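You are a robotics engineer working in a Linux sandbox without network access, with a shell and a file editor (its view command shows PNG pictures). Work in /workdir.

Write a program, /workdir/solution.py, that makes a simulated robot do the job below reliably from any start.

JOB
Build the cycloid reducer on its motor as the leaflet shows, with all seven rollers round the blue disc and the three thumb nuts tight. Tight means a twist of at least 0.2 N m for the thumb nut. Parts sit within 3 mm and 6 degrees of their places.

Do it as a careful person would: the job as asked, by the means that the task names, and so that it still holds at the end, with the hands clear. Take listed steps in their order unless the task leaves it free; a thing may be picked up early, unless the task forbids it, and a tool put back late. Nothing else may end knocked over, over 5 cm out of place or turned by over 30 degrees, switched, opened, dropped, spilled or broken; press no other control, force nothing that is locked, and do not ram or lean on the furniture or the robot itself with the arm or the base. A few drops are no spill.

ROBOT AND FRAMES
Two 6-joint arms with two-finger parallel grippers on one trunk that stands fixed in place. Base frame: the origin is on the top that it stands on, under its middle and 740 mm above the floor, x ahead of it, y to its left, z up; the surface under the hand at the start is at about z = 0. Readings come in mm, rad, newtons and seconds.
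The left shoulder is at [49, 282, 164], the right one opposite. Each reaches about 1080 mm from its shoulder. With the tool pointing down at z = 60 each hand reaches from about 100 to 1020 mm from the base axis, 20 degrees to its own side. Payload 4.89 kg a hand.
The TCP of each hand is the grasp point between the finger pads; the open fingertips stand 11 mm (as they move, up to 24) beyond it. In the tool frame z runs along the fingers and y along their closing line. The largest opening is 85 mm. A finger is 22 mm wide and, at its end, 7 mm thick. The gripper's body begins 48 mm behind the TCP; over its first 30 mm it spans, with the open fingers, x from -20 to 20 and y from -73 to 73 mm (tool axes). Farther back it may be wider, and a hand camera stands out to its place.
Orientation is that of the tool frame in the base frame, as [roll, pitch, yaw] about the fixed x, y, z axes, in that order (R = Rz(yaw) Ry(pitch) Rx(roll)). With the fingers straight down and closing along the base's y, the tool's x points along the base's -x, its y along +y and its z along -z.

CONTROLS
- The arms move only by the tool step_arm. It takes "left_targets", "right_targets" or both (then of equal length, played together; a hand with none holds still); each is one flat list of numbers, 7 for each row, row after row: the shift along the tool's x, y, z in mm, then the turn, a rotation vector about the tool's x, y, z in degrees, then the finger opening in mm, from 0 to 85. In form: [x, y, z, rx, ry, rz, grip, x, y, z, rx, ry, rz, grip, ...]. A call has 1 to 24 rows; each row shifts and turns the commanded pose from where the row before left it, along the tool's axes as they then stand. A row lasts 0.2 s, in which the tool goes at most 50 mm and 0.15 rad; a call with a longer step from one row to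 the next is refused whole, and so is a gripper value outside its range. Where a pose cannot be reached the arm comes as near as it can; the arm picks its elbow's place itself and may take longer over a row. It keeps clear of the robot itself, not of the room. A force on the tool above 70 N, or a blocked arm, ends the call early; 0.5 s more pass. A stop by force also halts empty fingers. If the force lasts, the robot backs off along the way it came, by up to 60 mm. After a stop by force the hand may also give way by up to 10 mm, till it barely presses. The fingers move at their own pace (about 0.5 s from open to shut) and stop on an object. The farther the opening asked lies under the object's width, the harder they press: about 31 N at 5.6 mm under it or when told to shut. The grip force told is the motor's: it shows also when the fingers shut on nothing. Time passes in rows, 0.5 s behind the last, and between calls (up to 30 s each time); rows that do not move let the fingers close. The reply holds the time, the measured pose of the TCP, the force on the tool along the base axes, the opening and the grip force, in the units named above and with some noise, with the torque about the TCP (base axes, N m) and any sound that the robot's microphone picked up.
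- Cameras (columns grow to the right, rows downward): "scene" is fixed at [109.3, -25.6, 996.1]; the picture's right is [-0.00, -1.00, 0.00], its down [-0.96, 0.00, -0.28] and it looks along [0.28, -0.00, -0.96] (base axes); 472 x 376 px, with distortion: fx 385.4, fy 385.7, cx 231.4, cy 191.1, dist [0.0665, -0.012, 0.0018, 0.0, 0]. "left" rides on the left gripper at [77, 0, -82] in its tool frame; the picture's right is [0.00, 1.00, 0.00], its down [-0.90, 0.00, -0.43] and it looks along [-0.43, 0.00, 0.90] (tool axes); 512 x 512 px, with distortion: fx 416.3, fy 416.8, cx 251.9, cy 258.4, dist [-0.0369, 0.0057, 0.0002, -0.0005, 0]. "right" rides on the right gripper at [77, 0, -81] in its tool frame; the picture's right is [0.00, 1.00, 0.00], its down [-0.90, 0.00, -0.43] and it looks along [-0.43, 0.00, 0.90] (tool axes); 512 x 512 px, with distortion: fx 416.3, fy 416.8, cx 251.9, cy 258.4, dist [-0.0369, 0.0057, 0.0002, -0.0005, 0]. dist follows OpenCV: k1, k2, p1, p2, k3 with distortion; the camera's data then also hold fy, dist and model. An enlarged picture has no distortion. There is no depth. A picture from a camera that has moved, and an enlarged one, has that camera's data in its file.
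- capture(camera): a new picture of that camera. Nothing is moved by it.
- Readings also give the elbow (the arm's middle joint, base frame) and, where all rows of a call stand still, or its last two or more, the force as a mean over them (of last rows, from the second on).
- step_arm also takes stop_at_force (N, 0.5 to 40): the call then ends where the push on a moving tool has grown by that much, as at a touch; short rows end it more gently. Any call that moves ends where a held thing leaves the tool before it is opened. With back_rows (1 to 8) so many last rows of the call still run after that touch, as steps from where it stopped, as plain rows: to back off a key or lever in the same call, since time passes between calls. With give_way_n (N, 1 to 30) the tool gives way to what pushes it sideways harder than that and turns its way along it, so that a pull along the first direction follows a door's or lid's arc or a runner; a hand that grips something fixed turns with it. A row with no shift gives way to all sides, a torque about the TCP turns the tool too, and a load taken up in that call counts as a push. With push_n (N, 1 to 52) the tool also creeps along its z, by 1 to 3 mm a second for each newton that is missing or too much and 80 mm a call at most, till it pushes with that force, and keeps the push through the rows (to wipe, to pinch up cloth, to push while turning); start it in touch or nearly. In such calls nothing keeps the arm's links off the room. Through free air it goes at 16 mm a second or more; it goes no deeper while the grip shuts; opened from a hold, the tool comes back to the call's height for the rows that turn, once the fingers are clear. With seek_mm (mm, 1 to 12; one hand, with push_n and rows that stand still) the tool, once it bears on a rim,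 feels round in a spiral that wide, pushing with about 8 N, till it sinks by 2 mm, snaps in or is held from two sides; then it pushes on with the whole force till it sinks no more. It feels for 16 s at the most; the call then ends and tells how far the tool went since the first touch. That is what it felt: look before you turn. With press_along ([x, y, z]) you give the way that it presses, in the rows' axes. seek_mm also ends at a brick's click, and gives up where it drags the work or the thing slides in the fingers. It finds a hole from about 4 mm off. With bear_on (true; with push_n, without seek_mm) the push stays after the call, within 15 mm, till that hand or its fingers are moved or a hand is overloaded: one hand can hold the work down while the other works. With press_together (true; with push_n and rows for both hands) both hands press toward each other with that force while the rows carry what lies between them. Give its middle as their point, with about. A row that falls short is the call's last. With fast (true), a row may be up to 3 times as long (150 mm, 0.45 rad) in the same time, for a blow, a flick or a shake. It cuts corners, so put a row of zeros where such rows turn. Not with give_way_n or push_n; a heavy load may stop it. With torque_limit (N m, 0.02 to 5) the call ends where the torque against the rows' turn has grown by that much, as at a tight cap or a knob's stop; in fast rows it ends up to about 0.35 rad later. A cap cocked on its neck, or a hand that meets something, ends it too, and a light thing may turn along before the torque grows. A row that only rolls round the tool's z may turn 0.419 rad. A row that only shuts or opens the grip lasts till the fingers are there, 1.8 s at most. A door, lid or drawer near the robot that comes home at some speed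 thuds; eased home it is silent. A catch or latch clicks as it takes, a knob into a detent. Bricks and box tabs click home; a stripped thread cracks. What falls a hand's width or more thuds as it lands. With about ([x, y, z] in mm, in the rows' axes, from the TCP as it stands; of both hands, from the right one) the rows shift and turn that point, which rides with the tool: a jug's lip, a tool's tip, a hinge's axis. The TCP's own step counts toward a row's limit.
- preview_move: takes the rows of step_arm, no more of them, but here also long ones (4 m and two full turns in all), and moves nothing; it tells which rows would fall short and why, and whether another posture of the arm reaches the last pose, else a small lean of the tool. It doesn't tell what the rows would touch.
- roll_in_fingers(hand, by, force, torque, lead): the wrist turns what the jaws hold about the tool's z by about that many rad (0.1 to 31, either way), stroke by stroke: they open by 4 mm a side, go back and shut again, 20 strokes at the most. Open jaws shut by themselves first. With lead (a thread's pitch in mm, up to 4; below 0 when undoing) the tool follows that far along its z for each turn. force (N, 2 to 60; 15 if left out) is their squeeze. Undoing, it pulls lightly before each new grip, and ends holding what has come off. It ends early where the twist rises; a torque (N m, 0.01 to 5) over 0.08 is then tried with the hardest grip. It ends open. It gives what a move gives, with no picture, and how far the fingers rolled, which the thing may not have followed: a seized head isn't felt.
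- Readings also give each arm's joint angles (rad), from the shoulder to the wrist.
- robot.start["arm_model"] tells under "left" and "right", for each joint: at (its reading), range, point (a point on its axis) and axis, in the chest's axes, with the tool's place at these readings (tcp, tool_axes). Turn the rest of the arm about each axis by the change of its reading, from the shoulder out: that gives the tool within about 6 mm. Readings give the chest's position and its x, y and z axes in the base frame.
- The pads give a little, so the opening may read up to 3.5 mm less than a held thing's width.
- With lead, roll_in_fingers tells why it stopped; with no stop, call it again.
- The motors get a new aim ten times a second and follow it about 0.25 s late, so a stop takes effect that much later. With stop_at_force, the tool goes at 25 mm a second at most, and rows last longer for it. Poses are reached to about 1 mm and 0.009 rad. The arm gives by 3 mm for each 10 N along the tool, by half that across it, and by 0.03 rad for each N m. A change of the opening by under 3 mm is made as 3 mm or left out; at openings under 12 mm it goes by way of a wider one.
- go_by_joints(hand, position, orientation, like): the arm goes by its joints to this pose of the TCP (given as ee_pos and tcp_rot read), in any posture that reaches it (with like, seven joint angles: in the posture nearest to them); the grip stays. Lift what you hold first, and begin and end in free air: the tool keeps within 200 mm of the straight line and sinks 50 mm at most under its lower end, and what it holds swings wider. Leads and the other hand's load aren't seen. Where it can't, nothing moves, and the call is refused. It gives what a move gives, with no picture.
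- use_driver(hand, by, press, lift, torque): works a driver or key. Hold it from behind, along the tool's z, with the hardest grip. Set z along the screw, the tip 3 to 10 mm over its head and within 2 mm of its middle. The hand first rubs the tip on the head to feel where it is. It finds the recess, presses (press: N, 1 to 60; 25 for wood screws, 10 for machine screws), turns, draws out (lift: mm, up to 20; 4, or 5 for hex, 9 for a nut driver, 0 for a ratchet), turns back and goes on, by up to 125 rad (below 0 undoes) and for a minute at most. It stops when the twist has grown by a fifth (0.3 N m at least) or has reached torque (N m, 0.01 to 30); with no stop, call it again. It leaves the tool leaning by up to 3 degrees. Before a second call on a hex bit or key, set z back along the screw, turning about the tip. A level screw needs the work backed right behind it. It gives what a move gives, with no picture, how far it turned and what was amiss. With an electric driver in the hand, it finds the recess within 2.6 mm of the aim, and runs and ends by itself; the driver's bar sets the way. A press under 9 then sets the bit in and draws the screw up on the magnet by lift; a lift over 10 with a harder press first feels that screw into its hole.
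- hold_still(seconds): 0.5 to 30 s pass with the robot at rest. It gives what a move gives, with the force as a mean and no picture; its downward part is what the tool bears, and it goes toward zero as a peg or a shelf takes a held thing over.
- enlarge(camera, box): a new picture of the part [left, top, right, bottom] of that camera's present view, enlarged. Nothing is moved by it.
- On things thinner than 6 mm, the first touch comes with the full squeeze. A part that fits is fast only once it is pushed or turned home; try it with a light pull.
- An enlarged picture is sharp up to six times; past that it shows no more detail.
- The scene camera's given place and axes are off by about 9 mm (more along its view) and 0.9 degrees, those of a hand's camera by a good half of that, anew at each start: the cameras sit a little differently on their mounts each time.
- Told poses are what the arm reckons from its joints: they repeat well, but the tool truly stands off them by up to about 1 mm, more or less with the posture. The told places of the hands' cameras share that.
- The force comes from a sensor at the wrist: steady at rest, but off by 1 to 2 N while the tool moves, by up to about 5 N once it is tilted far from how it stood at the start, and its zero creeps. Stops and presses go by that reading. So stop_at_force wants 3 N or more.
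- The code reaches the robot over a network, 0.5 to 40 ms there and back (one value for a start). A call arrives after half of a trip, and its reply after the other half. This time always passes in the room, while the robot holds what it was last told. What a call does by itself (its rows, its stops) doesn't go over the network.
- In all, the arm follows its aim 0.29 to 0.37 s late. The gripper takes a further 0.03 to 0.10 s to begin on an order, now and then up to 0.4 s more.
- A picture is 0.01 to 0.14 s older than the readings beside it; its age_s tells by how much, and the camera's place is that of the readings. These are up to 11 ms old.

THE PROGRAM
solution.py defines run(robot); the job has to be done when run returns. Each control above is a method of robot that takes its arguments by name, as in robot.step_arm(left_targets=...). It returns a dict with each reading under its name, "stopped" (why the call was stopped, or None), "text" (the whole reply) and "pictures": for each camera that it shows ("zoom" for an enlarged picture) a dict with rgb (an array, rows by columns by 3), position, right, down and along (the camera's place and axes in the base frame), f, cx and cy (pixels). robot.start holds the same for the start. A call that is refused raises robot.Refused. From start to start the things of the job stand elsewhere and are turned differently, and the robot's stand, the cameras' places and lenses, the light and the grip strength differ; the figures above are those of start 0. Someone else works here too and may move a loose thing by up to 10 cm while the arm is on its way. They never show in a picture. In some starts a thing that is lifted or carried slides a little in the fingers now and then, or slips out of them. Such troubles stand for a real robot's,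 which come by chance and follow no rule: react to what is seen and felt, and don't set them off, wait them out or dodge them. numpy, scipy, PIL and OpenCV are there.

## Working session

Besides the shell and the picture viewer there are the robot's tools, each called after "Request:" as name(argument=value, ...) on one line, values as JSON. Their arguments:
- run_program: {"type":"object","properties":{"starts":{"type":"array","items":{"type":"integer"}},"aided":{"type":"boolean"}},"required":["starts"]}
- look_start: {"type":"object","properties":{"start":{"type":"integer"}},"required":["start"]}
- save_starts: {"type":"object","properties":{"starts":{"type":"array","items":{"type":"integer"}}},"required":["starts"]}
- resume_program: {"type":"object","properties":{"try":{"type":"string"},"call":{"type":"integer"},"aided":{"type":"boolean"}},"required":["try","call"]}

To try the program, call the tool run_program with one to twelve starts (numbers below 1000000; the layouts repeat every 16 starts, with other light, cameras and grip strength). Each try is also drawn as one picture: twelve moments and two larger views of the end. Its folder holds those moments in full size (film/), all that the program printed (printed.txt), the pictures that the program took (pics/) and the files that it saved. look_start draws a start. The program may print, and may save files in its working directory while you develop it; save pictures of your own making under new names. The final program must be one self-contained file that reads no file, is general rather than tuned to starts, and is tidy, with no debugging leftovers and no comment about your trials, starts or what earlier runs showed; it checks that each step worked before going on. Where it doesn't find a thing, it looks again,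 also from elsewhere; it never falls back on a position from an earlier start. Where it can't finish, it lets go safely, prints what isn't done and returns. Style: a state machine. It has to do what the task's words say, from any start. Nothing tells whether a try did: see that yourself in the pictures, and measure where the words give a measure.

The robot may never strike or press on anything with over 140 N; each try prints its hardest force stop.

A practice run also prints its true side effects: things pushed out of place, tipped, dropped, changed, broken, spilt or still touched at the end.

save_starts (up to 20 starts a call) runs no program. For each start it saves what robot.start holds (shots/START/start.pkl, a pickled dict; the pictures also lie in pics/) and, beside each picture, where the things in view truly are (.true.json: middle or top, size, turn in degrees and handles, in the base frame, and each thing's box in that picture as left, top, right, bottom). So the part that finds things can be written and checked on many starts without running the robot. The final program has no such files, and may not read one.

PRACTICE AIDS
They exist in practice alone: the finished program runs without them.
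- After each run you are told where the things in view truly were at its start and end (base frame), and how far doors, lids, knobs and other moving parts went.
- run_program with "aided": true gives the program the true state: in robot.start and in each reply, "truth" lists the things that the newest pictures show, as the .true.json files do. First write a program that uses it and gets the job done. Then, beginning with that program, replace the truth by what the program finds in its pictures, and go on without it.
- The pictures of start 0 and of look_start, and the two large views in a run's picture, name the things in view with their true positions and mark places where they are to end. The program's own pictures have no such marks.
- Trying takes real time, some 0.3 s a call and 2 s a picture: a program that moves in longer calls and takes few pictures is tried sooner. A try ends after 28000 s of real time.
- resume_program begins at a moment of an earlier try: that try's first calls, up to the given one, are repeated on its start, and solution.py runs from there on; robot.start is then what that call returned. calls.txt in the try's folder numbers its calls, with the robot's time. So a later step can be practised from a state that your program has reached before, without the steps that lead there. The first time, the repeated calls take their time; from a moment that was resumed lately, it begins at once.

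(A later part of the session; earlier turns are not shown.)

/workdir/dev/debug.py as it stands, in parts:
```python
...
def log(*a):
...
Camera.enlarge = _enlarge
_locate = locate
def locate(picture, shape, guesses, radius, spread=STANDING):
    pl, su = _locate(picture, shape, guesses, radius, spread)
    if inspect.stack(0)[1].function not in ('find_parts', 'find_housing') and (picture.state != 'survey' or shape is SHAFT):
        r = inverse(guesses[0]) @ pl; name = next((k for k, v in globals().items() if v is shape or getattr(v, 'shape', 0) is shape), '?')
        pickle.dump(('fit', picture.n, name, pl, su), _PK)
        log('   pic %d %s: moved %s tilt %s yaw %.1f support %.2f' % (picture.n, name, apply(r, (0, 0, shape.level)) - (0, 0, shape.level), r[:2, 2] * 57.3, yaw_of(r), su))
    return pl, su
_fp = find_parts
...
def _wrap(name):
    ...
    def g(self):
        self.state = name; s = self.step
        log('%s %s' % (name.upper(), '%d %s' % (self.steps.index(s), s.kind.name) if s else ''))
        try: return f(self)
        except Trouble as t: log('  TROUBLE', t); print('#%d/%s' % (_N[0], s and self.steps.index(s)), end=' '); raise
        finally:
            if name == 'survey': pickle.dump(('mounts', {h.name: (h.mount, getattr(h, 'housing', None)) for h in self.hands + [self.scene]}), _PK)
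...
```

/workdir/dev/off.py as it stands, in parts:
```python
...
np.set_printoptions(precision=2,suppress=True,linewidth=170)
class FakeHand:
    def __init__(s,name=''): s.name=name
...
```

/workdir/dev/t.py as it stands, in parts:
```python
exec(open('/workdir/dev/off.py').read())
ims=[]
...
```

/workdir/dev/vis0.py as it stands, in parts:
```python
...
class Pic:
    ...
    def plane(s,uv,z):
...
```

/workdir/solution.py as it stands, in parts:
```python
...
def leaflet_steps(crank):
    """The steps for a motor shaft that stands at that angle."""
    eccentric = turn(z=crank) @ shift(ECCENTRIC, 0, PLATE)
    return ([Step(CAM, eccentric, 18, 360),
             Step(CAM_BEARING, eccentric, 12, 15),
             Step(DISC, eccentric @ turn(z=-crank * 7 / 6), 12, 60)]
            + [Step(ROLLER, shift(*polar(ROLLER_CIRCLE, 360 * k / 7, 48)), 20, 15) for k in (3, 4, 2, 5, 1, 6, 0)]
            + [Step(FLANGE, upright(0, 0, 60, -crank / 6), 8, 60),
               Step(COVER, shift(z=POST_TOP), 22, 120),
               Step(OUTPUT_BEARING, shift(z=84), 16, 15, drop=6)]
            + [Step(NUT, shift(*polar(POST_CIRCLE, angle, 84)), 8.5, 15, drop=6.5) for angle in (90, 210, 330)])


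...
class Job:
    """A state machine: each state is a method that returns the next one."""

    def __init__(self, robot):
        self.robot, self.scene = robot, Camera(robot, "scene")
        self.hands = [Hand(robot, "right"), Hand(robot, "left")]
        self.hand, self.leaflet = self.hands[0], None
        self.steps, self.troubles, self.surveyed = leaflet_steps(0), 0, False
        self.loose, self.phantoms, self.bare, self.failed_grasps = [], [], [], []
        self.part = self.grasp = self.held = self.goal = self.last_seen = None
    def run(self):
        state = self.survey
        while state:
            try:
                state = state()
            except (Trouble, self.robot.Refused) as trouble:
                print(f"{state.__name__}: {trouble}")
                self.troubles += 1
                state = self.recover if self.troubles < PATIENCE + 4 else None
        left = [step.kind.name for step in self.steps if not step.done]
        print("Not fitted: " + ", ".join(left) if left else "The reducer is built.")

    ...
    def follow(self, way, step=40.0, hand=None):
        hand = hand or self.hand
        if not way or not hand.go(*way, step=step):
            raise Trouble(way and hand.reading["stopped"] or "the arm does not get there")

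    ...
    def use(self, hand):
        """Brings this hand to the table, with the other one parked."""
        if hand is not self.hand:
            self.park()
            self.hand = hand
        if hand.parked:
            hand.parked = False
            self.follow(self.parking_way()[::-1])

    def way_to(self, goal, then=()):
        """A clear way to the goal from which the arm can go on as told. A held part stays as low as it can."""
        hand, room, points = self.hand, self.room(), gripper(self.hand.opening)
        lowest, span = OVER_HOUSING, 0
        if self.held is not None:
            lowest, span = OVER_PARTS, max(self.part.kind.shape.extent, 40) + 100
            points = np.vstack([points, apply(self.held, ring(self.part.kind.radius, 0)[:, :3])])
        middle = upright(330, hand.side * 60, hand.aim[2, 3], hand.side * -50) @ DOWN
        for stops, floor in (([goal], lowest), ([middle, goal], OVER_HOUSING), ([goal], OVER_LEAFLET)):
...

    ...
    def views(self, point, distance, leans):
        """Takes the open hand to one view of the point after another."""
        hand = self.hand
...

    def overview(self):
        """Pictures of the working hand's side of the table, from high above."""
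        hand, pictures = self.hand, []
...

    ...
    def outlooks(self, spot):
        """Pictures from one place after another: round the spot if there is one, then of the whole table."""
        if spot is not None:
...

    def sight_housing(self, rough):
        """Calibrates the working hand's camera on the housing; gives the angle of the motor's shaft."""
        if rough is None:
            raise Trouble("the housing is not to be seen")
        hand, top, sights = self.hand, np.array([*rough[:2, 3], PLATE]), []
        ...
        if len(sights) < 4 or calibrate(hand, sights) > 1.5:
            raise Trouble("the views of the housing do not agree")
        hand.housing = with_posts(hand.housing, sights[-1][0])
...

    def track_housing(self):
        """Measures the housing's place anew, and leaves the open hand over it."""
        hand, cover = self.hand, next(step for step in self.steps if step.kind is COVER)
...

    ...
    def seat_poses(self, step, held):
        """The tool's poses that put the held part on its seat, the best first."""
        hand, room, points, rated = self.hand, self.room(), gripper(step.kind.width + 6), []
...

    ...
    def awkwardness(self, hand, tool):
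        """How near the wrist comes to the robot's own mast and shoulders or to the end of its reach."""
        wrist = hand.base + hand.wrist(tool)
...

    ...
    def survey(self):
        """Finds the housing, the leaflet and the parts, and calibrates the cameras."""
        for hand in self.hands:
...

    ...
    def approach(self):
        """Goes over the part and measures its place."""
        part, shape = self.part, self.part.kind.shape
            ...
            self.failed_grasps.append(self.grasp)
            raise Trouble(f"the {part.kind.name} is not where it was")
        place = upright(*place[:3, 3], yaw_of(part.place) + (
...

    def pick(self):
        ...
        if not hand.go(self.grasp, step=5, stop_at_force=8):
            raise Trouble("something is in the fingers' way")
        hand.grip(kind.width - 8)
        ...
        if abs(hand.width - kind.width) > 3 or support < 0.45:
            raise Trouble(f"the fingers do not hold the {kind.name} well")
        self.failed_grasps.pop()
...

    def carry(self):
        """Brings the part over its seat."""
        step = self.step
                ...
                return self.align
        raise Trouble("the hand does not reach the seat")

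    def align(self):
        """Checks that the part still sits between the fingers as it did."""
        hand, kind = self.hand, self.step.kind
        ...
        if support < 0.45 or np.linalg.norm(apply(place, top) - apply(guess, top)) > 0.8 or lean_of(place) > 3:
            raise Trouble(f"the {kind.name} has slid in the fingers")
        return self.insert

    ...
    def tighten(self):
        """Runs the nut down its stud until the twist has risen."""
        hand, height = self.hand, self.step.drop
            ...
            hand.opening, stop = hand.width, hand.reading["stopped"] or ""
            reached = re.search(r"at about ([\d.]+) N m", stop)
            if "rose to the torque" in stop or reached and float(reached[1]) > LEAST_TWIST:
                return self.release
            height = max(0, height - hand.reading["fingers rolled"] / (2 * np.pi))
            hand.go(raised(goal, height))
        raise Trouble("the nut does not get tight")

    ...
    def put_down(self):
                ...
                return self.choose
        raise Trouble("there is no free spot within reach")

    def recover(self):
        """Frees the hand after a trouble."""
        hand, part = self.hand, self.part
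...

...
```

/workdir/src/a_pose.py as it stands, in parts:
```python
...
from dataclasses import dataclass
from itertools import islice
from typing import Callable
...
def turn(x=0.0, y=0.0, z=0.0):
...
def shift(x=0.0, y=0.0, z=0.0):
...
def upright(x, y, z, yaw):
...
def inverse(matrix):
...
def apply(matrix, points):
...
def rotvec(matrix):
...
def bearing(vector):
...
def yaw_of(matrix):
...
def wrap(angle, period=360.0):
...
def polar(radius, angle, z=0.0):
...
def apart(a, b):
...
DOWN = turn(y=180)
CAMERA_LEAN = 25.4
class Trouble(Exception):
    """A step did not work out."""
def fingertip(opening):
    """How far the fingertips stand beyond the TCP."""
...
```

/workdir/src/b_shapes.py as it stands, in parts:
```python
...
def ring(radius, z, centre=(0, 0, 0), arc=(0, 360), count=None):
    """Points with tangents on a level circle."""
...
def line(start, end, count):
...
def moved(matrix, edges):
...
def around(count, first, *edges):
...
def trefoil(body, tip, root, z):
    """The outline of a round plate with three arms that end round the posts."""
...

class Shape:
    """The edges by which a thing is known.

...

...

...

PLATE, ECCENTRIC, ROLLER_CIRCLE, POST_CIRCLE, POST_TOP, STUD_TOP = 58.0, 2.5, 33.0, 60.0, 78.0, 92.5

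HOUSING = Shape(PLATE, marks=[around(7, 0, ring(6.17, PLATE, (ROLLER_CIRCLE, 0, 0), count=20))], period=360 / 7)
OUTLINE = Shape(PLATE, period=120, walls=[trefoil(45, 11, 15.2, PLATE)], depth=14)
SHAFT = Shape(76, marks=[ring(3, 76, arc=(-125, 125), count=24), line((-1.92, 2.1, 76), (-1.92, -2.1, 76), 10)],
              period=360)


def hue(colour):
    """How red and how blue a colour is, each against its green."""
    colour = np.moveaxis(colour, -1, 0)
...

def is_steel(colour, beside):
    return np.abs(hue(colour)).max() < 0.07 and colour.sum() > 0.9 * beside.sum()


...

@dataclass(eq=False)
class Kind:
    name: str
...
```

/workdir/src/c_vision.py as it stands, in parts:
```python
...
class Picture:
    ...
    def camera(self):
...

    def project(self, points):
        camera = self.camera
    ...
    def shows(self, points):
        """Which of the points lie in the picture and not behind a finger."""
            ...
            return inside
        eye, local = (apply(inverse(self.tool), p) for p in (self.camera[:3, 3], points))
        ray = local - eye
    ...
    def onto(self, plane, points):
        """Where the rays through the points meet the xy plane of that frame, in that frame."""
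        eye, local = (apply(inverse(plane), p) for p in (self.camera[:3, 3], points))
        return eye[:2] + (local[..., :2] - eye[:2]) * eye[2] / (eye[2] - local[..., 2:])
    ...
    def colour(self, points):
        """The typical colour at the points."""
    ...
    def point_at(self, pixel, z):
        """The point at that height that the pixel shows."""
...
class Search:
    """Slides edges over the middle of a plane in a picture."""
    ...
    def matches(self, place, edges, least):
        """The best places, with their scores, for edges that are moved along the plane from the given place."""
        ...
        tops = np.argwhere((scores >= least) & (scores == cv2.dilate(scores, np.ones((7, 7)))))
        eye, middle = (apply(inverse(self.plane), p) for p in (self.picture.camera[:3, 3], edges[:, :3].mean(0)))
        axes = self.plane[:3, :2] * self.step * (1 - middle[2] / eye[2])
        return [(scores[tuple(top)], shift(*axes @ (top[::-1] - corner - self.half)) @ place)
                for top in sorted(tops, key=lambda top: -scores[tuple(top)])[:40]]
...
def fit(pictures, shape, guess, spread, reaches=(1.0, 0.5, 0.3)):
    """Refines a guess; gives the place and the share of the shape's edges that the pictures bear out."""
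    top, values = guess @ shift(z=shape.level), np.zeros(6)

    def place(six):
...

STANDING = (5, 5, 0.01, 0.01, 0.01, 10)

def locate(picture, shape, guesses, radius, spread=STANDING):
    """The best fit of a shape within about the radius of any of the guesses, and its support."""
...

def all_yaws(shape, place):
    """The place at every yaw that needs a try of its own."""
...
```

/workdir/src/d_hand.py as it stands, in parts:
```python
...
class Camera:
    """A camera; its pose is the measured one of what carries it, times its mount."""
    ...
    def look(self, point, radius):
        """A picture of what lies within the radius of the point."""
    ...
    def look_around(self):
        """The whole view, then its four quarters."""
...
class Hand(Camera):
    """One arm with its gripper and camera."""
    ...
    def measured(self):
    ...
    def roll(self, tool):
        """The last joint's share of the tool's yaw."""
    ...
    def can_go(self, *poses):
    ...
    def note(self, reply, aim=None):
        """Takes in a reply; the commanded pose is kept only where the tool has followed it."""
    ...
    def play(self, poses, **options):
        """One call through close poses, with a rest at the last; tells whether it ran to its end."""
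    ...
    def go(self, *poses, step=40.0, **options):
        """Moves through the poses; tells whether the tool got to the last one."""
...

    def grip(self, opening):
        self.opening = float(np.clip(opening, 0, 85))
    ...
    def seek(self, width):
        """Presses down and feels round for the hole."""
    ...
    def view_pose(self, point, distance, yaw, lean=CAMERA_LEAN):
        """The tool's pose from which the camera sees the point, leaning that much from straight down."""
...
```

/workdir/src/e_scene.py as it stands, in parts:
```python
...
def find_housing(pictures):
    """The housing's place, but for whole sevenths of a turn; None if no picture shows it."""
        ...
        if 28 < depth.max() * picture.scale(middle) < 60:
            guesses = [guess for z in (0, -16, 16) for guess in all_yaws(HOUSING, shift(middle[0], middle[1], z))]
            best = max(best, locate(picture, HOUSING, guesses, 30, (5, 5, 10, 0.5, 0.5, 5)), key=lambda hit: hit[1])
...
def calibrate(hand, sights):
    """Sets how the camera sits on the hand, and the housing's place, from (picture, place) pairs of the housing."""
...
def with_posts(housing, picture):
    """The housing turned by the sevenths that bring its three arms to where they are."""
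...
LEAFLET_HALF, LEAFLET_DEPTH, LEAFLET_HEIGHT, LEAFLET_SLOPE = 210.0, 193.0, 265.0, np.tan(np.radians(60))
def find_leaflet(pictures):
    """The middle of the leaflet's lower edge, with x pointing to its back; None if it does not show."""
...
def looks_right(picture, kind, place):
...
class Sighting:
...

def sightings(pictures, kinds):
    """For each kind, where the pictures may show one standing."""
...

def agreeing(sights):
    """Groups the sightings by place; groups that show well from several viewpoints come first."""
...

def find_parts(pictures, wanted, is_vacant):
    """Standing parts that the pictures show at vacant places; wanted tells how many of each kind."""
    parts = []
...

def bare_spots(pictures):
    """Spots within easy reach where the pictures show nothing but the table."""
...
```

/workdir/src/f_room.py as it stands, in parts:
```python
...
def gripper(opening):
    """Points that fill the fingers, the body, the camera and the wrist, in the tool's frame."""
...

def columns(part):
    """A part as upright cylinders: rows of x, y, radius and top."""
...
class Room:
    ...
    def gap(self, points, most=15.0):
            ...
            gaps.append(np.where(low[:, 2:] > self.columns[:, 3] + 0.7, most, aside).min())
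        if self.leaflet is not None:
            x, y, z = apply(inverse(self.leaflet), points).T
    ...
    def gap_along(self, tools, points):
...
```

View /workdir/dev/m1.png

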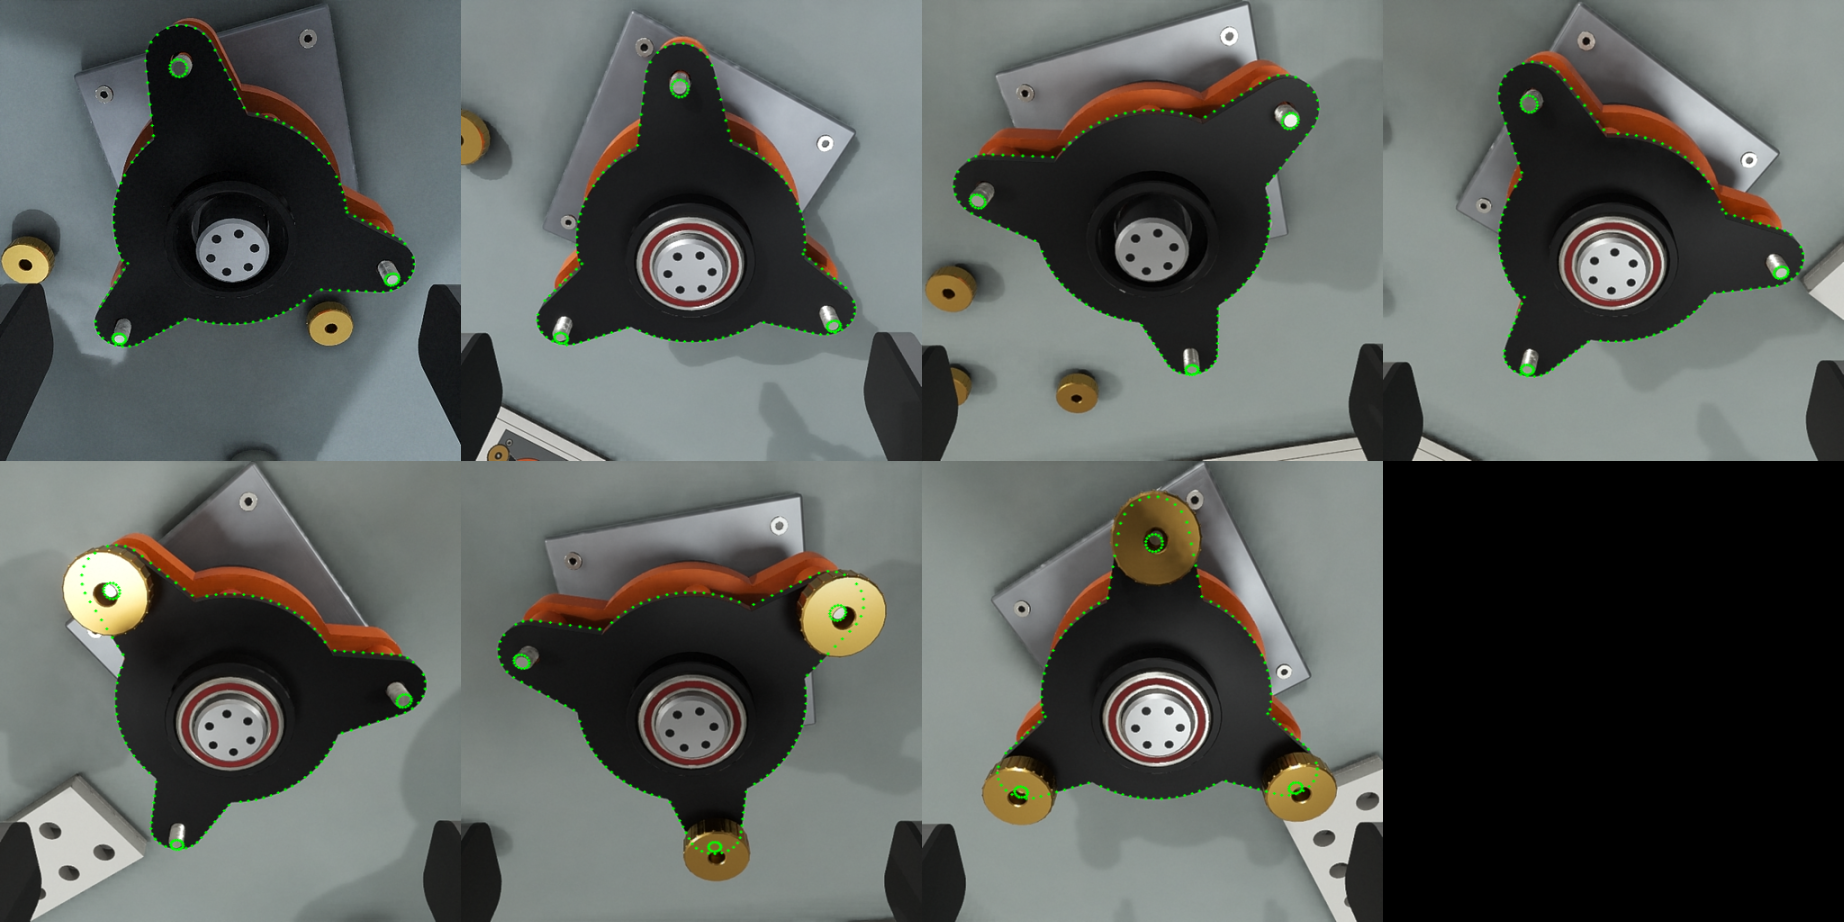

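```bash
cd /workdir && mkdir -p dev/v2 && cp src/*.py dev/v2/ && python3 - <<'EOF'
p='src/b_shapes.py'; s=open(p).read()
a=s.index("class Shape:"); b=s.index("PLATE, ECCENTRIC")
s=s[:a]+'''def flanks(eye, radius, low, high):
    """The two lines along which a cylinder round the z axis curves out of sight."""
    swing = np.degrees(np.arccos(min(1, radius / np.hypot(*eye[:2]))))
    return [line(polar(radius, angle, low), polar(radius, angle, high), int((high - low) / 2))
            for angle in (bearing(eye) + swing, bearing(eye) - swing)]


class Shape:
    """The edges by which a thing is known.

    circles: on its top and round its axis, alike at any yaw; marks: other edges of its top, which repeat
    with the period; walls: the upper edges of sides of that depth, which show only as the thing's outline;
    barrel: radius and heights of its round side; hint: edges to look for first, if not the circles.
    """

    def __init__(self, level, circles=(), marks=(), period=None, walls=(), depth=0.0, barrel=None, hint=()):
        self.level, self.period, self.depth, self.barrel = level, period, depth, barrel
        self.top, self.walls, self.hint = (np.vstack([np.zeros((0, 6)), *edges])
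                                           for edges in ([*circles, *marks], walls, hint or circles))
        self.extent = np.hypot(*np.vstack([self.top, self.walls])[:, :2].T).max()
        self.idle = [] if period else [5]   # the turn that changes nothing, among three shifts and three turns

    def seen_from(self, eye):
        facing = (np.cross(self.walls[:, 3:], (0, 0, 1)) * (eye - self.walls[:, :3])).sum(1) > 0
        edges = [self.walls - np.outer(facing, (0, 0, self.depth, 0, 0, 0)), self.top]
        if self.barrel and np.hypot(*eye[:2]) > 0.25 * np.linalg.norm(eye):
            edges += flanks(eye, *self.barrel)
        return np.vstack(edges)

    def edges(self, place, picture):
        """Those that the picture should show of the thing at that place."""
        edges = self.seen_from(picture.eye(place))
        return edges[picture.shows(apply(place, edges[:, :3]))]

    def turns(self, place, pace=1.0):
        """The place at all yaws that differ, the rim going that many mm from one to the next."""
        count = int(np.radians(self.period or 0) * self.extent / pace) + 1
        return [place @ turn(z=(self.period or 0) * k / count) for k in range(count)]

    def hints(self, place, picture):
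        """Places and edges with which to comb a picture."""
        if len(self.hint):
            return [(place, self.hint)]
        return [(each, self.seen_from(picture.eye(each))) for each in self.turns(place, 3 * picture.scale(place[:3, 3]))]


class Lying(Shape):
    """A cylinder that lies along x, with end faces of a radius of their own."""

    def __init__(self, radius, length, face):
        super().__init__(radius, marks=[line((-length / 2, -radius, radius), (length / 2, radius, radius), 50)],
                         period=180)
        self.standing = shift(-length / 2, 0, radius) @ turn(y=90)
        self.length, self.face, self.idle = length, face, [3]

    def seen_from(self, eye):
        eye = apply(inverse(self.standing), eye)
        ends = [ring(self.face, z, arc=(bearing(eye) - 70, bearing(eye) + 70), count=10) for z in (0, self.length)]
        return moved(self.standing, np.vstack(ends + flanks(eye, self.level, 1, self.length - 1)))


'''+s[b:]
s=s.replace('''              period=360)


def hue''','''              period=360)
STUD = Shape(8.5, [ring(2.45, 8.5, count=24)])


def hue''')
s=s.replace('''def is_steel(colour, beside):
    return np.abs(hue(colour)).max() < 0.07 and colour.sum() > 0.9 * beside.sum()
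''','''def is_grey(colour, beside):
    return np.abs(hue(colour)).max() < 0.07


def is_steel(colour, beside):
    return is_grey(colour, beside) and colour.sum() > 0.9 * beside.sum()
''')
a=s.index("@dataclass(eq=False)\nclass Kind")
s=s[:a]+'''def solid(radius, top, middle=(0, 0), half=(0, 0), yaw=0):
    """An upright prism over all that lies within the radius of a rectangle."""
    return (*middle[:2], yaw, *half, radius, top)


@dataclass(eq=False)
class Grip:
    """A way to hold a part: the tool is tilted about the fingers' closing line and moved aside across it."""

    width: float
    hold: float     # the fingertips' height over the part's foot
    yaw: float
    tilt: float = 0
    aside: float = 0
    cost: float = 0

    @property
    def tool(self):
        """The tool's pose in the part's frame."""
        height = max(self.hold, 2 + abs((11 * np.sign(self.tilt) - self.aside) * np.sin(np.radians(self.tilt))))
        return (upright(0, 0, height, self.yaw) @ turn(y=self.tilt) @ shift(x=-self.aside)
                @ DOWN @ shift(z=-fingertip(self.width - 2)))


def standing_grips(width, hold, first=0, step=15):
    return [Grip(width, hold, yaw, tilt, 7 * np.sign(tilt), cost=tilt and 8 + abs(tilt) / 10)
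            for tilt in (0, 15, -15, 30, -30, 45, -45) for yaw in range(first, 360, max(step, 30 if tilt else 15))]


def lying_grips(width, length):
    """Steep ones by which a lying cylinder can be stood up, and others that only get it to a better spot."""
    return ([Grip(width, 2, yaw, tilt, 7 * np.sign(tilt)) for yaw in (0, 180) for tilt in (55, -35)]
            + [Grip(width, 2, yaw, 0, aside, cost=12) for yaw in (0, 180) for aside in (0, 7, -7)]
            + [Grip(length, 2, yaw, tilt, aside, cost=14 + abs(tilt) / 5)
               for yaw in (90, 270) for tilt in (0, 20, -20) for aside in (0, 7, -7)])


@dataclass(eq=False)
class Kind:
    name: str
    count: int
    shape: Shape
    looks: Callable     # tests the colour of its top against the colour beside it
    swatch: float       # the radius at which the top has that colour
    radius: float
    height: float
    grips: list = ()
    solids: list = ()   # the room that it takes, if that is no plain cylinder
    stands_as: "Kind" = None


def fallen(kind, face, looks):
    radius, length = kind.radius, kind.height
    return Kind(kind.name, 0, Lying(radius, length, face), looks, 3, radius, 2 * radius,
                lying_grips(2 * radius, length), [solid(1, 2 * radius, half=(length / 2 - 1, radius - 1))], kind)


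CAM = Kind("eccentric cam", 1, Shape(
    12, [ring(7.25, 12, count=32)],
    [ring(3.3, 12, (-ECCENTRIC, 0, 0), (-130, 130), 20), line((-4.8, 2, 12), (-4.8, -2, 12), 8)], 360,
    walls=[ring(7.25, 12, count=24)], depth=11.8), is_brass, 6.2, 7.25, 12, standing_grips(14.5, 2.5))
CAM_BEARING = Kind("cam bearing", 1, Shape(
    12, [ring(radius, z, count=32) for radius, z in ((8.15, 12), (8.88, 11.85), (10.13, 11.75), (11.18, 12))]),
    is_red, 9.5, 12, 12, standing_grips(24, 2.5))
DISC = Kind("blue disc", 1, Shape(
    10, [ring(12.23, 10, count=32)], [around(6, 30, ring(4.8, 10, (20, 0, 0), count=14))], 60),
    is_blue, 13.7, 29, 10, standing_grips(52.4, 2.5, 30, 60))
ROLLER = Kind("roller", 7, Shape(
    30, [ring(4.82, 30, count=40)], barrel=(6, 1, 29), hint=[ring(5.05, 30, count=40)]),
    is_steel, 3, 6, 30, standing_grips(12, 21.5))
FLANGE = Kind("output flange", 1, Shape(
    40, [ring(10.96, 40, count=40)], [around(6, 0, ring(1.55, 40, (7.5, 0, 0), count=10))], 60),
    is_steel, 4, 25, 40, standing_grips(24.2, 22), [solid(25, 15), solid(12.1, 40)])
COVER = Kind("cover", 1, Shape(
    6, period=120, walls=[trefoil(41.9, 10.95, 15.9, 6)], depth=6, hint=[ring(42, 4)]),
    is_black, 34, 43, 16, standing_grips(45, 8),
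    [solid(43, 6), solid(23, 16), *(solid(14, 6, polar(52, angle), (7, 0), angle) for angle in POST_ANGLES)])
OUTPUT_BEARING = Kind("output bearing", 1, Shape(
    12, [ring(radius, z, count=32) for radius, z in ((13.13, 12), (13.93, 11.85), (16.62, 11.7), (17.64, 12))]),
    is_red, 15.2, 18.5, 12, standing_grips(37, 5))
NUT = Kind("thumb nut", 3, Shape(
    14, [ring(12.33, 14, count=40), ring(3.75, 14, count=24)]), is_brass, 8, 13, 14, standing_grips(26, 5))
HOLDER = Kind("roller holder", 1, Shape(
    14, marks=[around(2, 0, line((63, -31, 14), (63, 31, 14), 14), line((61, 33, 14), (-61, 33, 14), 24))], period=180),
    is_steel, 4, 71, 14, solids=[solid(1, 14, half=(62, 32))])

LARGEST_FIRST = HOLDER, COVER, DISC, FLANGE, OUTPUT_BEARING, NUT, CAM_BEARING, CAM, ROLLER
FALLEN = fallen(ROLLER, 4.82, is_grey), fallen(CAM, 7.25, is_brass)


@dataclass(eq=False)
class Part:
    kind: Kind
    place: np.ndarray

    @property
    def spot(self):
        return self.place[:3, 3]

    def solids(self):
        return placed(self.place, self.kind.solids or [solid(self.kind.radius, self.kind.height)])


def placed(place, solids):
    return [(*apply(place, (x, y, 0))[:2], yaw + yaw_of(place), *size, place[2, 3] + top)
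            for x, y, yaw, *size, top in solids]
'''
s=s.replace("58.0, 2.5, 33.0, 60.0, 78.0, 92.5\n","58.0, 2.5, 33.0, 60.0, 78.0, 92.5\nPOST_ANGLES = 90, 210, 330\n")
open(p,'w').write(s)

p='src/c_vision.py'; s=open(p).read()
s=s.replace('''    def project(self, points):''','''    def eye(self, frame):
        """The camera's position in that frame."""
        return apply(inverse(frame), self.camera[:3, 3])

    def project(self, points):''')
s=s.replace("eye, local = (apply(inverse(self.tool), p) for p in (self.camera[:3, 3], points))","eye, local = self.eye(self.tool), apply(inverse(self.tool), points)")
s=s.replace("eye, local = (apply(inverse(plane), p) for p in (self.camera[:3, 3], points))","eye, local = self.eye(plane), apply(inverse(plane), points)")
s=s.replace('''        eye, middle = (apply(inverse(self.plane), p) for p in (self.picture.camera[:3, 3], edges[:, :3].mean(0)))
        axes = self.plane[:3, :2] * self.step * (1 - middle[2] / eye[2])
''','''        height = apply(inverse(self.plane), edges[:, :3].mean(0))[2]
        axes = self.plane[:3, :2] * self.step * (1 - height / self.picture.eye(self.plane)[2])
''')
s=s.replace('''    top, values = guess @ shift(z=shape.level), np.zeros(6)
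''','''    top, values, spread = guess @ shift(z=shape.level), np.zeros(6), np.array(spread, float)
    spread[shape.idle] = 0.01
''')
s=s.replace("STANDING = (5, 5, 0.01, 0.01, 0.01, 10)","STANDING, ANYHOW = (5, 5, 0.01, 0.01, 0.01, 10), (5, 5, 5, 10, 10, 10)")
a=s.index("def all_yaws")
s=s[:a]+'''def triangulate(shape, sights):
    """The fit in space of a shape to (picture, place) pairs from different sides."""
    eyes = [picture.camera[:3, 3] for picture, _ in sights]
    tops = [apply(place, (0, 0, shape.level)) for _, place in sights]
    across = [np.eye(3) - np.outer(top - eye, top - eye) / np.sum((top - eye) ** 2) for eye, top in zip(eyes, tops)]
    top = np.linalg.lstsq(sum(across), sum(matrix @ eye for matrix, eye in zip(across, eyes)), rcond=None)[0]
    try:
        return fit([picture for picture, _ in sights], shape, shift(*top - tops[0]) @ sights[0][1], ANYHOW,
                   (1.5, 1.0, 0.5, 0.3))
    except Trouble:
        return sights[0][1], 0.0
'''
open(p,'w').write(s)

p='src/e_scene.py'; s=open(p).read()
s=s.replace("all_yaws(HOUSING, shift(middle[0], middle[1], z))","HOUSING.turns(shift(middle[0], middle[1], z))")
a=s.index("def sightings"); b=s.index("def agreeing")
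s=s[:a]+'''def sightings(pictures, kinds, floor):
    """For each kind, where the pictures may show one resting at that height."""
    found = {kind: [] for kind in kinds}
    for picture in pictures:
        middle = picture.point_at(picture.size / 2, floor)
        scale = picture.scale(middle)
        search = Search(picture, shift(*middle), 0.55 * scale * picture.size.max(), scale)
        for kind in kinds:
            if kind.radius / 90 < scale < kind.radius / 6:
                found[kind] += [Sighting(score, place, picture)
                                for start, edges in kind.shape.hints(shift(*middle), picture)
                                for score, place in search.matches(start, edges, 0.4)
                                if looks_right(picture, kind, place)]
    return found


'''+s[b:]
a=s.index("def find_parts"); b=s.index("def bare_spots")
s=s[:a]+'''def find_parts(pictures, wanted, is_vacant, floor=0.0):
    """The things that the pictures show at vacant places; wanted tells how many of each kind."""
    parts = []
    for kind, sights in sightings(pictures, wanted, floor).items():
        groups = [group for group in agreeing(sights) if is_vacant(Part(kind, group[0].place))]
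        for group in groups[:20 + 3 * kind.count]:
            spot = np.mean([sight.place[:3, 3] for sight in group], axis=0)
            if sum(part.kind is kind for part in parts) < wanted[kind] and not is_taken(spot, parts):
                for sight in group[:3]:
                    place, support = locate(sight.picture, kind.shape, kind.shape.turns(sight.place), 3)
                    if support > 0.58:
                        parts.append(Part(kind, upright(*spot, yaw_of(place))))
                        break
    return parts


'''+s[b:]
open(p,'w').write(s)

p='src/f_room.py'; s=open(p).read()
a=s.index("def columns(part)"); b=s.index("        if self.leaflet is not None:")
s=s[:a]+'''def gaps_aside(points, solids):
    """How far each point lies from each solid, seen from above."""
    x, y, yaw, half_x, half_y, radius, _ = np.array(solids).T
    local = (points[:, :1] - x + 1j * (points[:, 1:2] - y)) * np.exp(-1j * np.radians(yaw))
    return np.hypot(np.maximum(np.abs(local.real) - half_x, 0), np.maximum(np.abs(local.imag) - half_y, 0)) - radius


def is_taken(spot, parts):
    """Whether one of the parts rests on that spot."""
    return any(abs(part.spot[2] - spot[2]) < 4 and gaps_aside(spot[None], part.solids()).min() < 3 for part in parts)


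HOUSING_SOLIDS = ([solid(45, PLATE), solid(3, 76), solid(1, 11, half=(59, 59))]
                  + [solid(14, PLATE, polar(50, angle), (8, 0), angle) for angle in POST_ANGLES]
                  + [solid(radius, top, polar(POST_CIRCLE, angle))
                     for angle in POST_ANGLES for radius, top in ((8, POST_TOP), (3, STUD_TOP))])
MAST_SOLIDS = [solid(55, 40), solid(8, 108, half=(62, 19)), solid(20, 1000)]


class Room:
    """What stands on the table, as far as it is known."""

    def __init__(self, solids, leaflet):
        self.solids, self.leaflet = np.array(solids), leaflet

    def gap(self, points, most=15.0):
        """How near the points come to anything. What they only pass over counts as far."""
        near = self.solids[self.solids[:, -1] + 0.7 > points[:, 2].min()]
        gaps = [most if points[:, 2].min() > 0.7 else 0,
                np.where(points[:, 2:] > near[:, -1] + 0.7, most, gaps_aside(points, near)).min()]
'''+s[b:]
open(p,'w').write(s)
EOF
cat > src/g_job.py <<'EOF'


# ---------------------------------------------------------------- the leaflet's steps

@dataclass(eq=False)
class Step:
    kind: Kind
    offset: np.ndarray      # the seat in the housing's frame
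    entry: float            # how far over the seat the part first meets something
    period: float           # the seat's symmetry
    drop: float = 0         # how far over the seat the fingers leave the part
    done: bool = False


def leaflet_steps(crank):
    """The steps for a motor shaft that stands at that angle."""
    eccentric = turn(z=crank) @ shift(ECCENTRIC, 0, PLATE)
    return ([Step(CAM, eccentric, 18, 360),
             Step(CAM_BEARING, eccentric, 12, 15),
             Step(DISC, eccentric @ turn(z=-crank * 7 / 6), 12, 60)]
            + [Step(ROLLER, shift(*polar(ROLLER_CIRCLE, 360 * k / 7, 48)), 20, 15) for k in (3, 4, 2, 5, 1, 6, 0)]
            + [Step(FLANGE, upright(0, 0, 60, -crank / 6), 8, 60),
               Step(COVER, shift(z=POST_TOP), 22, 120),
               Step(OUTPUT_BEARING, shift(z=84), 16, 15, drop=6)]
            + [Step(NUT, shift(*polar(POST_CIRCLE, angle, 84)), 8.5, 15, drop=6.5) for angle in POST_ANGLES])


# ---------------------------------------------------------------- the job

PARK_HEIGHT, OVER_LEAFLET, OVER_HOUSING, OVER_PARTS = 430.0, 285.0, 112.0, 50.0
PLAY = 10.0                         # by how much the open fingers are wider than a part
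TWIST, LEAST_TWIST = 0.3, 0.235     # N m, asked of a nut and accepted
CLEAR = 0.62                        # the support from which a close view counts
PATIENCE = 12                       # troubles in one step


def raised(tool, height):
    return shift(z=height) @ tool


def lean_of(place):
    return np.degrees(np.arccos(min(1, abs(place[2, 2]))))


def is_near(place, other, distance, angle):
    error = inverse(place) @ other
    return np.linalg.norm(error[:3, 3]) < distance and np.linalg.norm(rotvec(error)) < angle


def turned_like(place, other, period):
    """The place, turned about its axis by the periods that bring it nearest to the other one."""
    yaw = yaw_of(inverse(other) @ place)
    return place @ turn(z=(wrap(yaw, period) if period else 0) - yaw)


class Job:
    """A state machine: each state is a method that returns the next one."""

    def __init__(self, robot):
        self.robot, self.scene = robot, Camera(robot, "scene")
        self.hands = [Hand(robot, "left"), Hand(robot, "right")]
        self.hand, self.steps = self.hands[1], leaflet_steps(0)
        self.resume, self.troubles = self.survey, 0
        self.leaflet, self.loose, self.bare = None, [], []
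        self.phantoms, self.failed_grasps, self.last_seen = [], [], None
        self.part = self.grip = None    # what the hand is after, and how it takes it
        self.held = self.goal = None    # the part's place in the tool's frame, and where it is to go

    def run(self):
        state = self.survey
        while state:
            try:
                state = state()
            except (Trouble, self.robot.Refused) as trouble:
                print(f"{state.__name__}: {trouble}")
                self.troubles += 1
                state = self.recover if self.troubles < PATIENCE + 4 else None
        left = [step.kind.name for step in self.steps if not step.done]
        print("Not done: " + ", ".join(left) if left else "The reducer is built.")

    # ------------------------------------------------------------ what is known

    @property
    def step(self):
        return next((step for step in self.steps if not step.done), None)

    @property
    def grasp(self):
        return self.part.place @ self.grip.tool

    def seat(self, step):
        return self.hand.housing @ step.offset

    def things(self):
        """The loose and the fitted ones, but for the one in work."""
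        return ([part for part in self.loose if part is not self.part]
                + [Part(step.kind, self.seat(step)) for step in self.steps if step.done])

    def room(self):
        return Room(MAST_SOLIDS + [solid(70, 240, hand.base) for hand in self.hands]
                    + placed(self.hand.housing, HOUSING_SOLIDS)
                    + [row for part in self.things() for row in part.solids()], self.leaflet)

    def holds(self):
        return self.held is not None and abs(self.hand.width - self.grip.width) < 3

    def is_vacant(self, part):
        """Whether the part may be where it seems to be, for all that is known."""
        if self.leaflet is not None:
            x, y, _ = apply(inverse(self.leaflet), part.spot)
            if x > -3 and abs(y) < LEAFLET_HALF + 3:
                return False
        from_housing = apart(part.spot, self.hand.housing[:3, 3])
        return (part.spot[0] > -60 and apart(part.spot, (200, 0)) < 540 and apart(part.spot, (0, 0)) > 50
                and (from_housing > 40 if part.spot[2] < 40 else from_housing < 70)
                and not is_taken(part.spot, self.things())
                and sum(other.kind is part.kind and apart(part.spot, other.spot) < 6 for other in self.phantoms) < 2)

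    # ------------------------------------------------------------ moving

    def follow(self, way, step=40.0):
        if not way or not self.hand.go(*way, step=step):
            raise Trouble(way and self.hand.reading["stopped"] or "the arm does not get there")

    def parking_way(self):
        side = self.hand.side
        return [upright(x, side * y, PARK_HEIGHT, side * yaw) @ DOWN
                for x, y, yaw in ((400, 250, 0), (430, 560, 0), (280, 800, 60), (60, 820, 80))]

    def park(self):
        hand, way = self.hand, self.parking_way()
        if not hand.parked:
            if hand.aim[2, 3] < OVER_LEAFLET + 30:
                self.follow(self.way_to(way[0]))
            self.follow(way)
            hand.parked = True

    def use(self, hand):
        """Brings this hand to the table, with the other one parked."""
        if hand is not self.hand:
            self.park()
            self.hand = hand
        if hand.parked:
            hand.parked = False
            self.follow(self.parking_way()[::-1])

    def way_to(self, goal, then=()):
        """A clear way to the goal from which the arm can go on as told. A held part stays as low as it can."""
        hand, room, points = self.hand, self.room(), gripper(self.hand.opening)
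        lowest, span = OVER_HOUSING, 0
        if self.held is not None:
            lowest, span = OVER_PARTS, max(self.part.kind.shape.extent, 40) + 100
            points = np.vstack([points, apply(self.held, ring(self.part.kind.radius, 0)[:, :3])])
        middle = upright(330, hand.side * 60, hand.aim[2, 3], hand.side * -50) @ DOWN
        for stops, floor in (([goal], lowest), ([middle, goal], OVER_HOUSING), ([goal], OVER_LEAFLET)):
            path = hand.path(stops, 20, 8)
            hang = max(-(points @ tool[2, :3]).min() for tool in path)
            floors = [max(floor, OVER_HOUSING * (apart(tool[:3, 3], hand.housing[:3, 3]) < span)) for tool in path]
            way = [raised(tool, max(0, floors[k] + hang - tool[2, 3])) for k, tool in enumerate(path)
                   if k % 8 == 0 or k == len(path) - 1 or len(set(floors[max(k - 1, 0):k + 2])) > 1] + [goal]
            across = [tool for tool in hand.path(way, 25, 15) if apart(tool[:3, 3], hand.aim[:3, 3]) > 1]
            if room.gap_along([*across, goal], points) > 1 and hand.can_go(*way, *then):
                return way
        return None

    # ------------------------------------------------------------ looking

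    def sight(self, shape, guesses, radius, spread=STANDING):
        """Looks closely at a thing from where the hand is."""
        picture = self.hand.look(apply(guesses[0], (0, 0, shape.level)), shape.extent + radius + 4)
        return locate(picture, shape, guesses, radius, spread)

    def views(self, point, distance, leans=(CAMERA_LEAN,)):
        """Takes the open hand to one view of the point after another."""
        hand = self.hand
        hand.opening, yaw = 85.0, bearing(hand.aim[:, 1]) - 90
        for lean in leans:
            for aside in (0, 90, -90, 180):
                way = self.way_to(hand.view_pose(point, distance, yaw + aside, lean))
                if way and hand.go(*way):
                    yield

    def examine(self, kind, guess):
        """A part's place in space, near the guess or over it, once two views agree on it; else None."""
        shape, top, sights = kind.shape, apply(guess, (0, 0, kind.shape.level + 8)), []
        guesses = [place for z in range(0, 21, 5) for place in shape.turns(raised(guess, z))]
        for _ in islice(self.views(top, 190, (CAMERA_LEAN, 5)), 4):
            picture = self.hand.look(top, shape.extent + 26)
            place, support = locate(picture, shape, guesses, 18, ANYHOW)
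            if support > 0.5:
                for other in sights:
                    agreed, support = triangulate(shape, [other, (picture, place)])
                    if support > CLEAR:
                        on_table = abs(agreed[2, 3]) < 2 and lean_of(agreed) < 4
                        return upright(*agreed[:2, 3], 0, yaw_of(agreed)) if on_table else agreed
                sights.append((picture, place))
        return None

    def overview(self):
        """Pictures of the working hand's side of the table, from high above."""
        hand, pictures = self.hand, []
        hand.opening = 85.0
        hand.rise(OVER_LEAFLET + 30)
        for x, y, yaw, lean in ((400, 330, 0, 0), (130, 130, -100, 10), (400, 40, 0, 0)):
            hand.go(hand.view_pose((x, hand.side * y, 0), 480, hand.side * yaw, lean))
            pictures += hand.look_around()
        return pictures

    def scene_tiles(self):
        return [self.scene.look((x, y, 0), 110) for x in (60, 260, 460) for y in range(-480, 481, 240)]

    def outlooks(self, spot):
        """Pictures from one place after another: round the spot if there is one, then of the whole table."""
        if spot is not None:
            self.use(self.hand)
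            for _ in islice(self.views((*spot[:2], 0), 340, (10, 35)), 3):
                yield self.hand.look_around()
        self.park()
        yield self.scene_tiles()
        for hand in self.hands:
            self.use(hand)
            yield self.overview()

    def sight_housing(self, rough):
        """Calibrates the working hand's camera on the housing; gives the angle of the motor's shaft."""
        if rough is None:
            raise Trouble("the housing is not to be seen")
        hand, top, sights = self.hand, np.array([*rough[:2, 3], PLATE]), []
        for yaw, distance, aside in ((0, 290, 80), (0, 290, -80), (-100, 190, 0), (100, 190, 0), (0, 190, 0)):
            hand.go(hand.view_pose(top, distance, yaw) @ shift(y=aside))
            picture = hand.look(top, 85)
            guesses = [upright(*top[:2], z, yaw_of(rough)) for z in range(-28, 29, 4)]
            place, support = locate(picture, HOUSING, guesses, 40, (10, 10, 15, 1, 1, 3))
            if support > 0.8:
                sights.append((picture, place))
        if len(sights) < 4 or calibrate(hand, sights) > 1.5:
            raise Trouble("the views of the housing do not agree")
        hand.housing = with_posts(hand.housing, sights[-1][0])
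        place, support = self.sight(SHAFT, SHAFT.turns(hand.housing), 1.5, (0.3, 0.3, 0.3, 0.01, 0.01, 15))
        return yaw_of(inverse(hand.housing) @ place) if support > 0.7 else 0.0

    def track_housing(self):
        """Measures the housing's place anew, and leaves the open hand over it."""
        hand, cover = self.hand, next(step for step in self.steps if step.kind is COVER)
        shape, offset = (COVER.shape, cover.offset) if cover.done else (OUTLINE, np.eye(4))
        for distance, radius, yaws in ((190, 6, [0]), (340, 130, range(-60, 60)), (190, 6, [0])):
            guess, top = hand.housing @ offset, apply(hand.housing, (0, 0, PLATE + 10))
            for _ in islice(self.views(top, distance), 2):
                place, support = locate(hand.look(top, 80 + radius), shape, [guess @ turn(z=z) for z in yaws], radius)
                if support > 0.45:
                    for each in self.hands:
                        each.housing = place @ inverse(guess) @ each.housing
                    if radius < 10:
                        return
                    break
        raise Trouble("the housing is not to be seen")

    def sight_stud(self):
        """Sets the next nut's seat by its stud, since the cover has play."""
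        step = self.step
        if step and step.kind is NUT:
            place, support = self.sight(STUD, [self.seat(step)], 3)
            if support > CLEAR:
                step.offset = inverse(self.hand.housing) @ place

    # ------------------------------------------------------------ planning

    def awkwardness(self, hand, tool):
        """How near the wrist comes to the robot's own mast and shoulders or to the end of its reach."""
        wrist = hand.base + hand.wrist(tool)
        crowding = sum(max(0, least - apart(wrist, place))
                       for place, least in ((hand.base, 260), (hand.base * (1, -1), 210), ((0, 0), 125)))
        return 10 * crowding + 2 * max(0, apart(wrist, hand.base) - 650) + (hand is not self.hand) * 100

    def grips(self):
        """Hands and grips that hold the part with room to spare, the best first."""
        room, rated = self.room(), []
        for grip in self.part.kind.grips:
            tool = self.part.place @ grip.tool
            gap = room.gap_along([tool, raised(tool, 20)], gripper(grip.width + PLAY))
            cost = grip.cost - 0.7 * min(gap, 10) + 15 * sum(is_near(tool, other, 5, 20) for other in self.failed_grasps)
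            rated += [(cost + (abs(hand.roll(tool)) + self.awkwardness(hand, tool)) / 30, hand, grip)
                      for hand in self.hands if gap > 1 and abs(hand.roll(tool)) < hand.ROLL_RANGE - 10]
        return [entry[1:] for entry in sorted(rated, key=lambda entry: entry[0])]

    def hover(self):
        return raised(self.grasp, max(self.part.kind.height + 22, 45) - self.grip.hold)

    def is_ready(self):
        """Whether the part stands on the table and is taken from straight above, as fitting it needs."""
        return not self.part.kind.stands_as and self.part.spot[2] < 1 and lean_of(self.grasp) < 1

    def seat_poses(self, held):
        """The tool's poses that put the held part on its seat, the best first."""
        hand, step, room, points, rated = self.hand, self.step, self.room(), gripper(self.grip.width + 6), []
        for yaw in np.arange(0, 360, step.period):
            tool = self.seat(step) @ turn(z=yaw) @ inverse(held)
            gap = room.gap_along([raised(tool, step.drop)], points)
            if gap > 1.5 and abs(hand.roll(tool)) < hand.ROLL_RANGE - 10:
                rated.append((abs(hand.roll(tool)) / 30 - min(gap, 6), tool))
        return [tool for _, tool in sorted(rated, key=lambda entry: entry[0])]

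    def resting_poses(self):
        """The tool's poses that put the held part on a free spot of the table, the best first."""
        hand, room, points = self.hand, self.room(), gripper(self.grip.width + PLAY)
        outline = ring(max(self.part.kind.shape.extent, 15), 1)[:, :3]
        rated = [(apart(tool[:3, 3], hand.aim[:3, 3]) + abs(hand.roll(tool)) - 5 * gap
                  + self.awkwardness(hand, tool) + self.awkwardness(hand, tool @ self.held @ DOWN), tool)
                 for spot in self.bare for gap in [min(room.gap(spot + outline, 50), 50)] if gap > 15
                 for tool in (upright(*spot, yaw) @ inverse(self.held) for yaw in range(0, 360, 45))]
        for _, tool in sorted(rated, key=lambda entry: entry[0])[:200]:
            tool = raised(tool, max(0, 1.5 - apply(tool, points)[:, 2].min()))
            if room.gap_along([tool], points) > 8:
                yield tool

    # ------------------------------------------------------------ states

    def survey(self):
        """Finds the housing, the leaflet and the parts, and calibrates the cameras."""
        pictures = []
        for hand in self.hands:
            hand.rise(PARK_HEIGHT)
        for hand in self.hands:
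            self.use(hand)
            pictures += self.overview()
            self.steps = leaflet_steps(self.sight_housing(find_housing(pictures[::5])))
        self.leaflet, self.bare = find_leaflet(pictures[::5]), bare_spots(pictures[::5])
        self.park()
        close = self.scene.look(apply(self.hand.housing, (0, 0, PLATE)), 110)
        seen = find_housing([close])
        if seen is not None:
            self.scene.mount = self.hand.housing @ inverse(with_posts(seen, close)) @ self.scene.mount
            pictures += self.scene_tiles()
        self.loose = find_parts(pictures, {kind: kind.count for kind in LARGEST_FIRST}, self.is_vacant)
        self.resume = self.choose
        return self.choose

    def choose(self):
        """Picks the part, the hand and the grip for the next step."""
        step = self.step
        if not step:
            return self.finish
        parts = [part for part in self.loose if step.kind in (part.kind, part.kind.stands_as)]
        if not parts or self.last_seen is not None:
            return self.search
        for self.part in sorted(parts, key=lambda part: self.awkwardness(self.hand, part.place @ DOWN)):
            for hand, self.grip in self.grips()[:60]:
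                self.use(hand)
                hand.opening = self.grip.width + PLAY
                if self.way_to(self.hover(), [self.grasp]) and (not self.is_ready() or any(
                        hand.can_go(raised(goal, 60), goal) for goal in self.seat_poses(inverse(self.grip.tool))[:4])):
                    return self.approach
        self.troubles += 3
        raise Trouble(f"no hand reaches the {step.kind.name}")

    def search(self):
        """Looks for the step's part, standing or fallen, on the table or on something."""
        spot, self.last_seen = self.last_seen, None
        kinds = [self.step.kind] + [kind for kind in FALLEN if kind.stands_as is self.step.kind]
        for pictures in self.outlooks(spot):
            for floor in (0, PLATE):
                found = [part for kind in kinds for part in find_parts(pictures, {kind: 2}, self.is_vacant, floor)]
                for part in sorted(found, key=lambda part: apart(part.spot, (300, 0) if spot is None else spot)):
                    self.use(min(self.hands, key=lambda hand: self.awkwardness(hand, part.place @ DOWN)))
                    place = self.examine(part.kind, part.place)
                    if place is not None and self.is_vacant(Part(part.kind, place)):
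                        self.loose.append(Part(part.kind, place))
                        return self.choose
                    self.phantoms.append(part)
        self.phantoms, self.troubles = [], self.troubles + 3
        raise Trouble(f"the {self.step.kind.name} is not to be seen")

    def approach(self):
        """Goes over the part and measures its place."""
        part, shape, expected = self.part, self.part.kind.shape, self.part.place
        self.follow(self.way_to(self.hover()))
        place, support = self.sight(shape, shape.turns(expected), 10)
        if support < CLEAR:
            self.failed_grasps.append(self.grasp)
            raise Trouble(f"the {part.kind.name} is not where it was")
        part.place = turned_like(place, expected, shape.period)
        return self.pick if is_near(part.place, expected, 4, 12) else self.choose

    def pick(self):
        """Grips the part, measures how it sits between the fingers and tries whether it lifts."""
        hand, part, kind, grasp = self.hand, self.part, self.part.kind, self.grasp
        self.failed_grasps += [grasp, grasp @ turn(z=180)]
        self.follow([raised(self.hover(), -8)])
        if not hand.go(grasp, step=5, stop_at_force=8):
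            raise Trouble("something is in the fingers' way")
        hand.grip(self.grip.width - 8)
        place, support = self.sight(kind.shape, [part.place], 4, (2, 2, 0.01, 0.1, 0.1, 3))
        held = inverse(hand.measured) @ place
        if abs(hand.width - self.grip.width) > 3 or support < (CLEAR if self.is_ready() else 0):
            raise Trouble(f"the fingers do not hold the {kind.name} well")
        if not hand.go(raised(hand.aim, 8), step=4, stop_at_force=12):
            raise Trouble(f"the {kind.name} does not lift")
        del self.failed_grasps[-2:]
        self.held = held if support > 0.45 else inverse(self.grip.tool)
        return self.carry if self.is_ready() else self.stand_up if kind.stands_as else self.put_down

    def stand_up(self):
        """Takes a lying part for a standing one if the grip lets the hand turn it onto its end."""
        kind = self.part.kind
        if abs(self.grip.tilt) > 30:
            ends = (self.held @ turn(z=yaw) @ kind.shape.standing for yaw in (0, 180))
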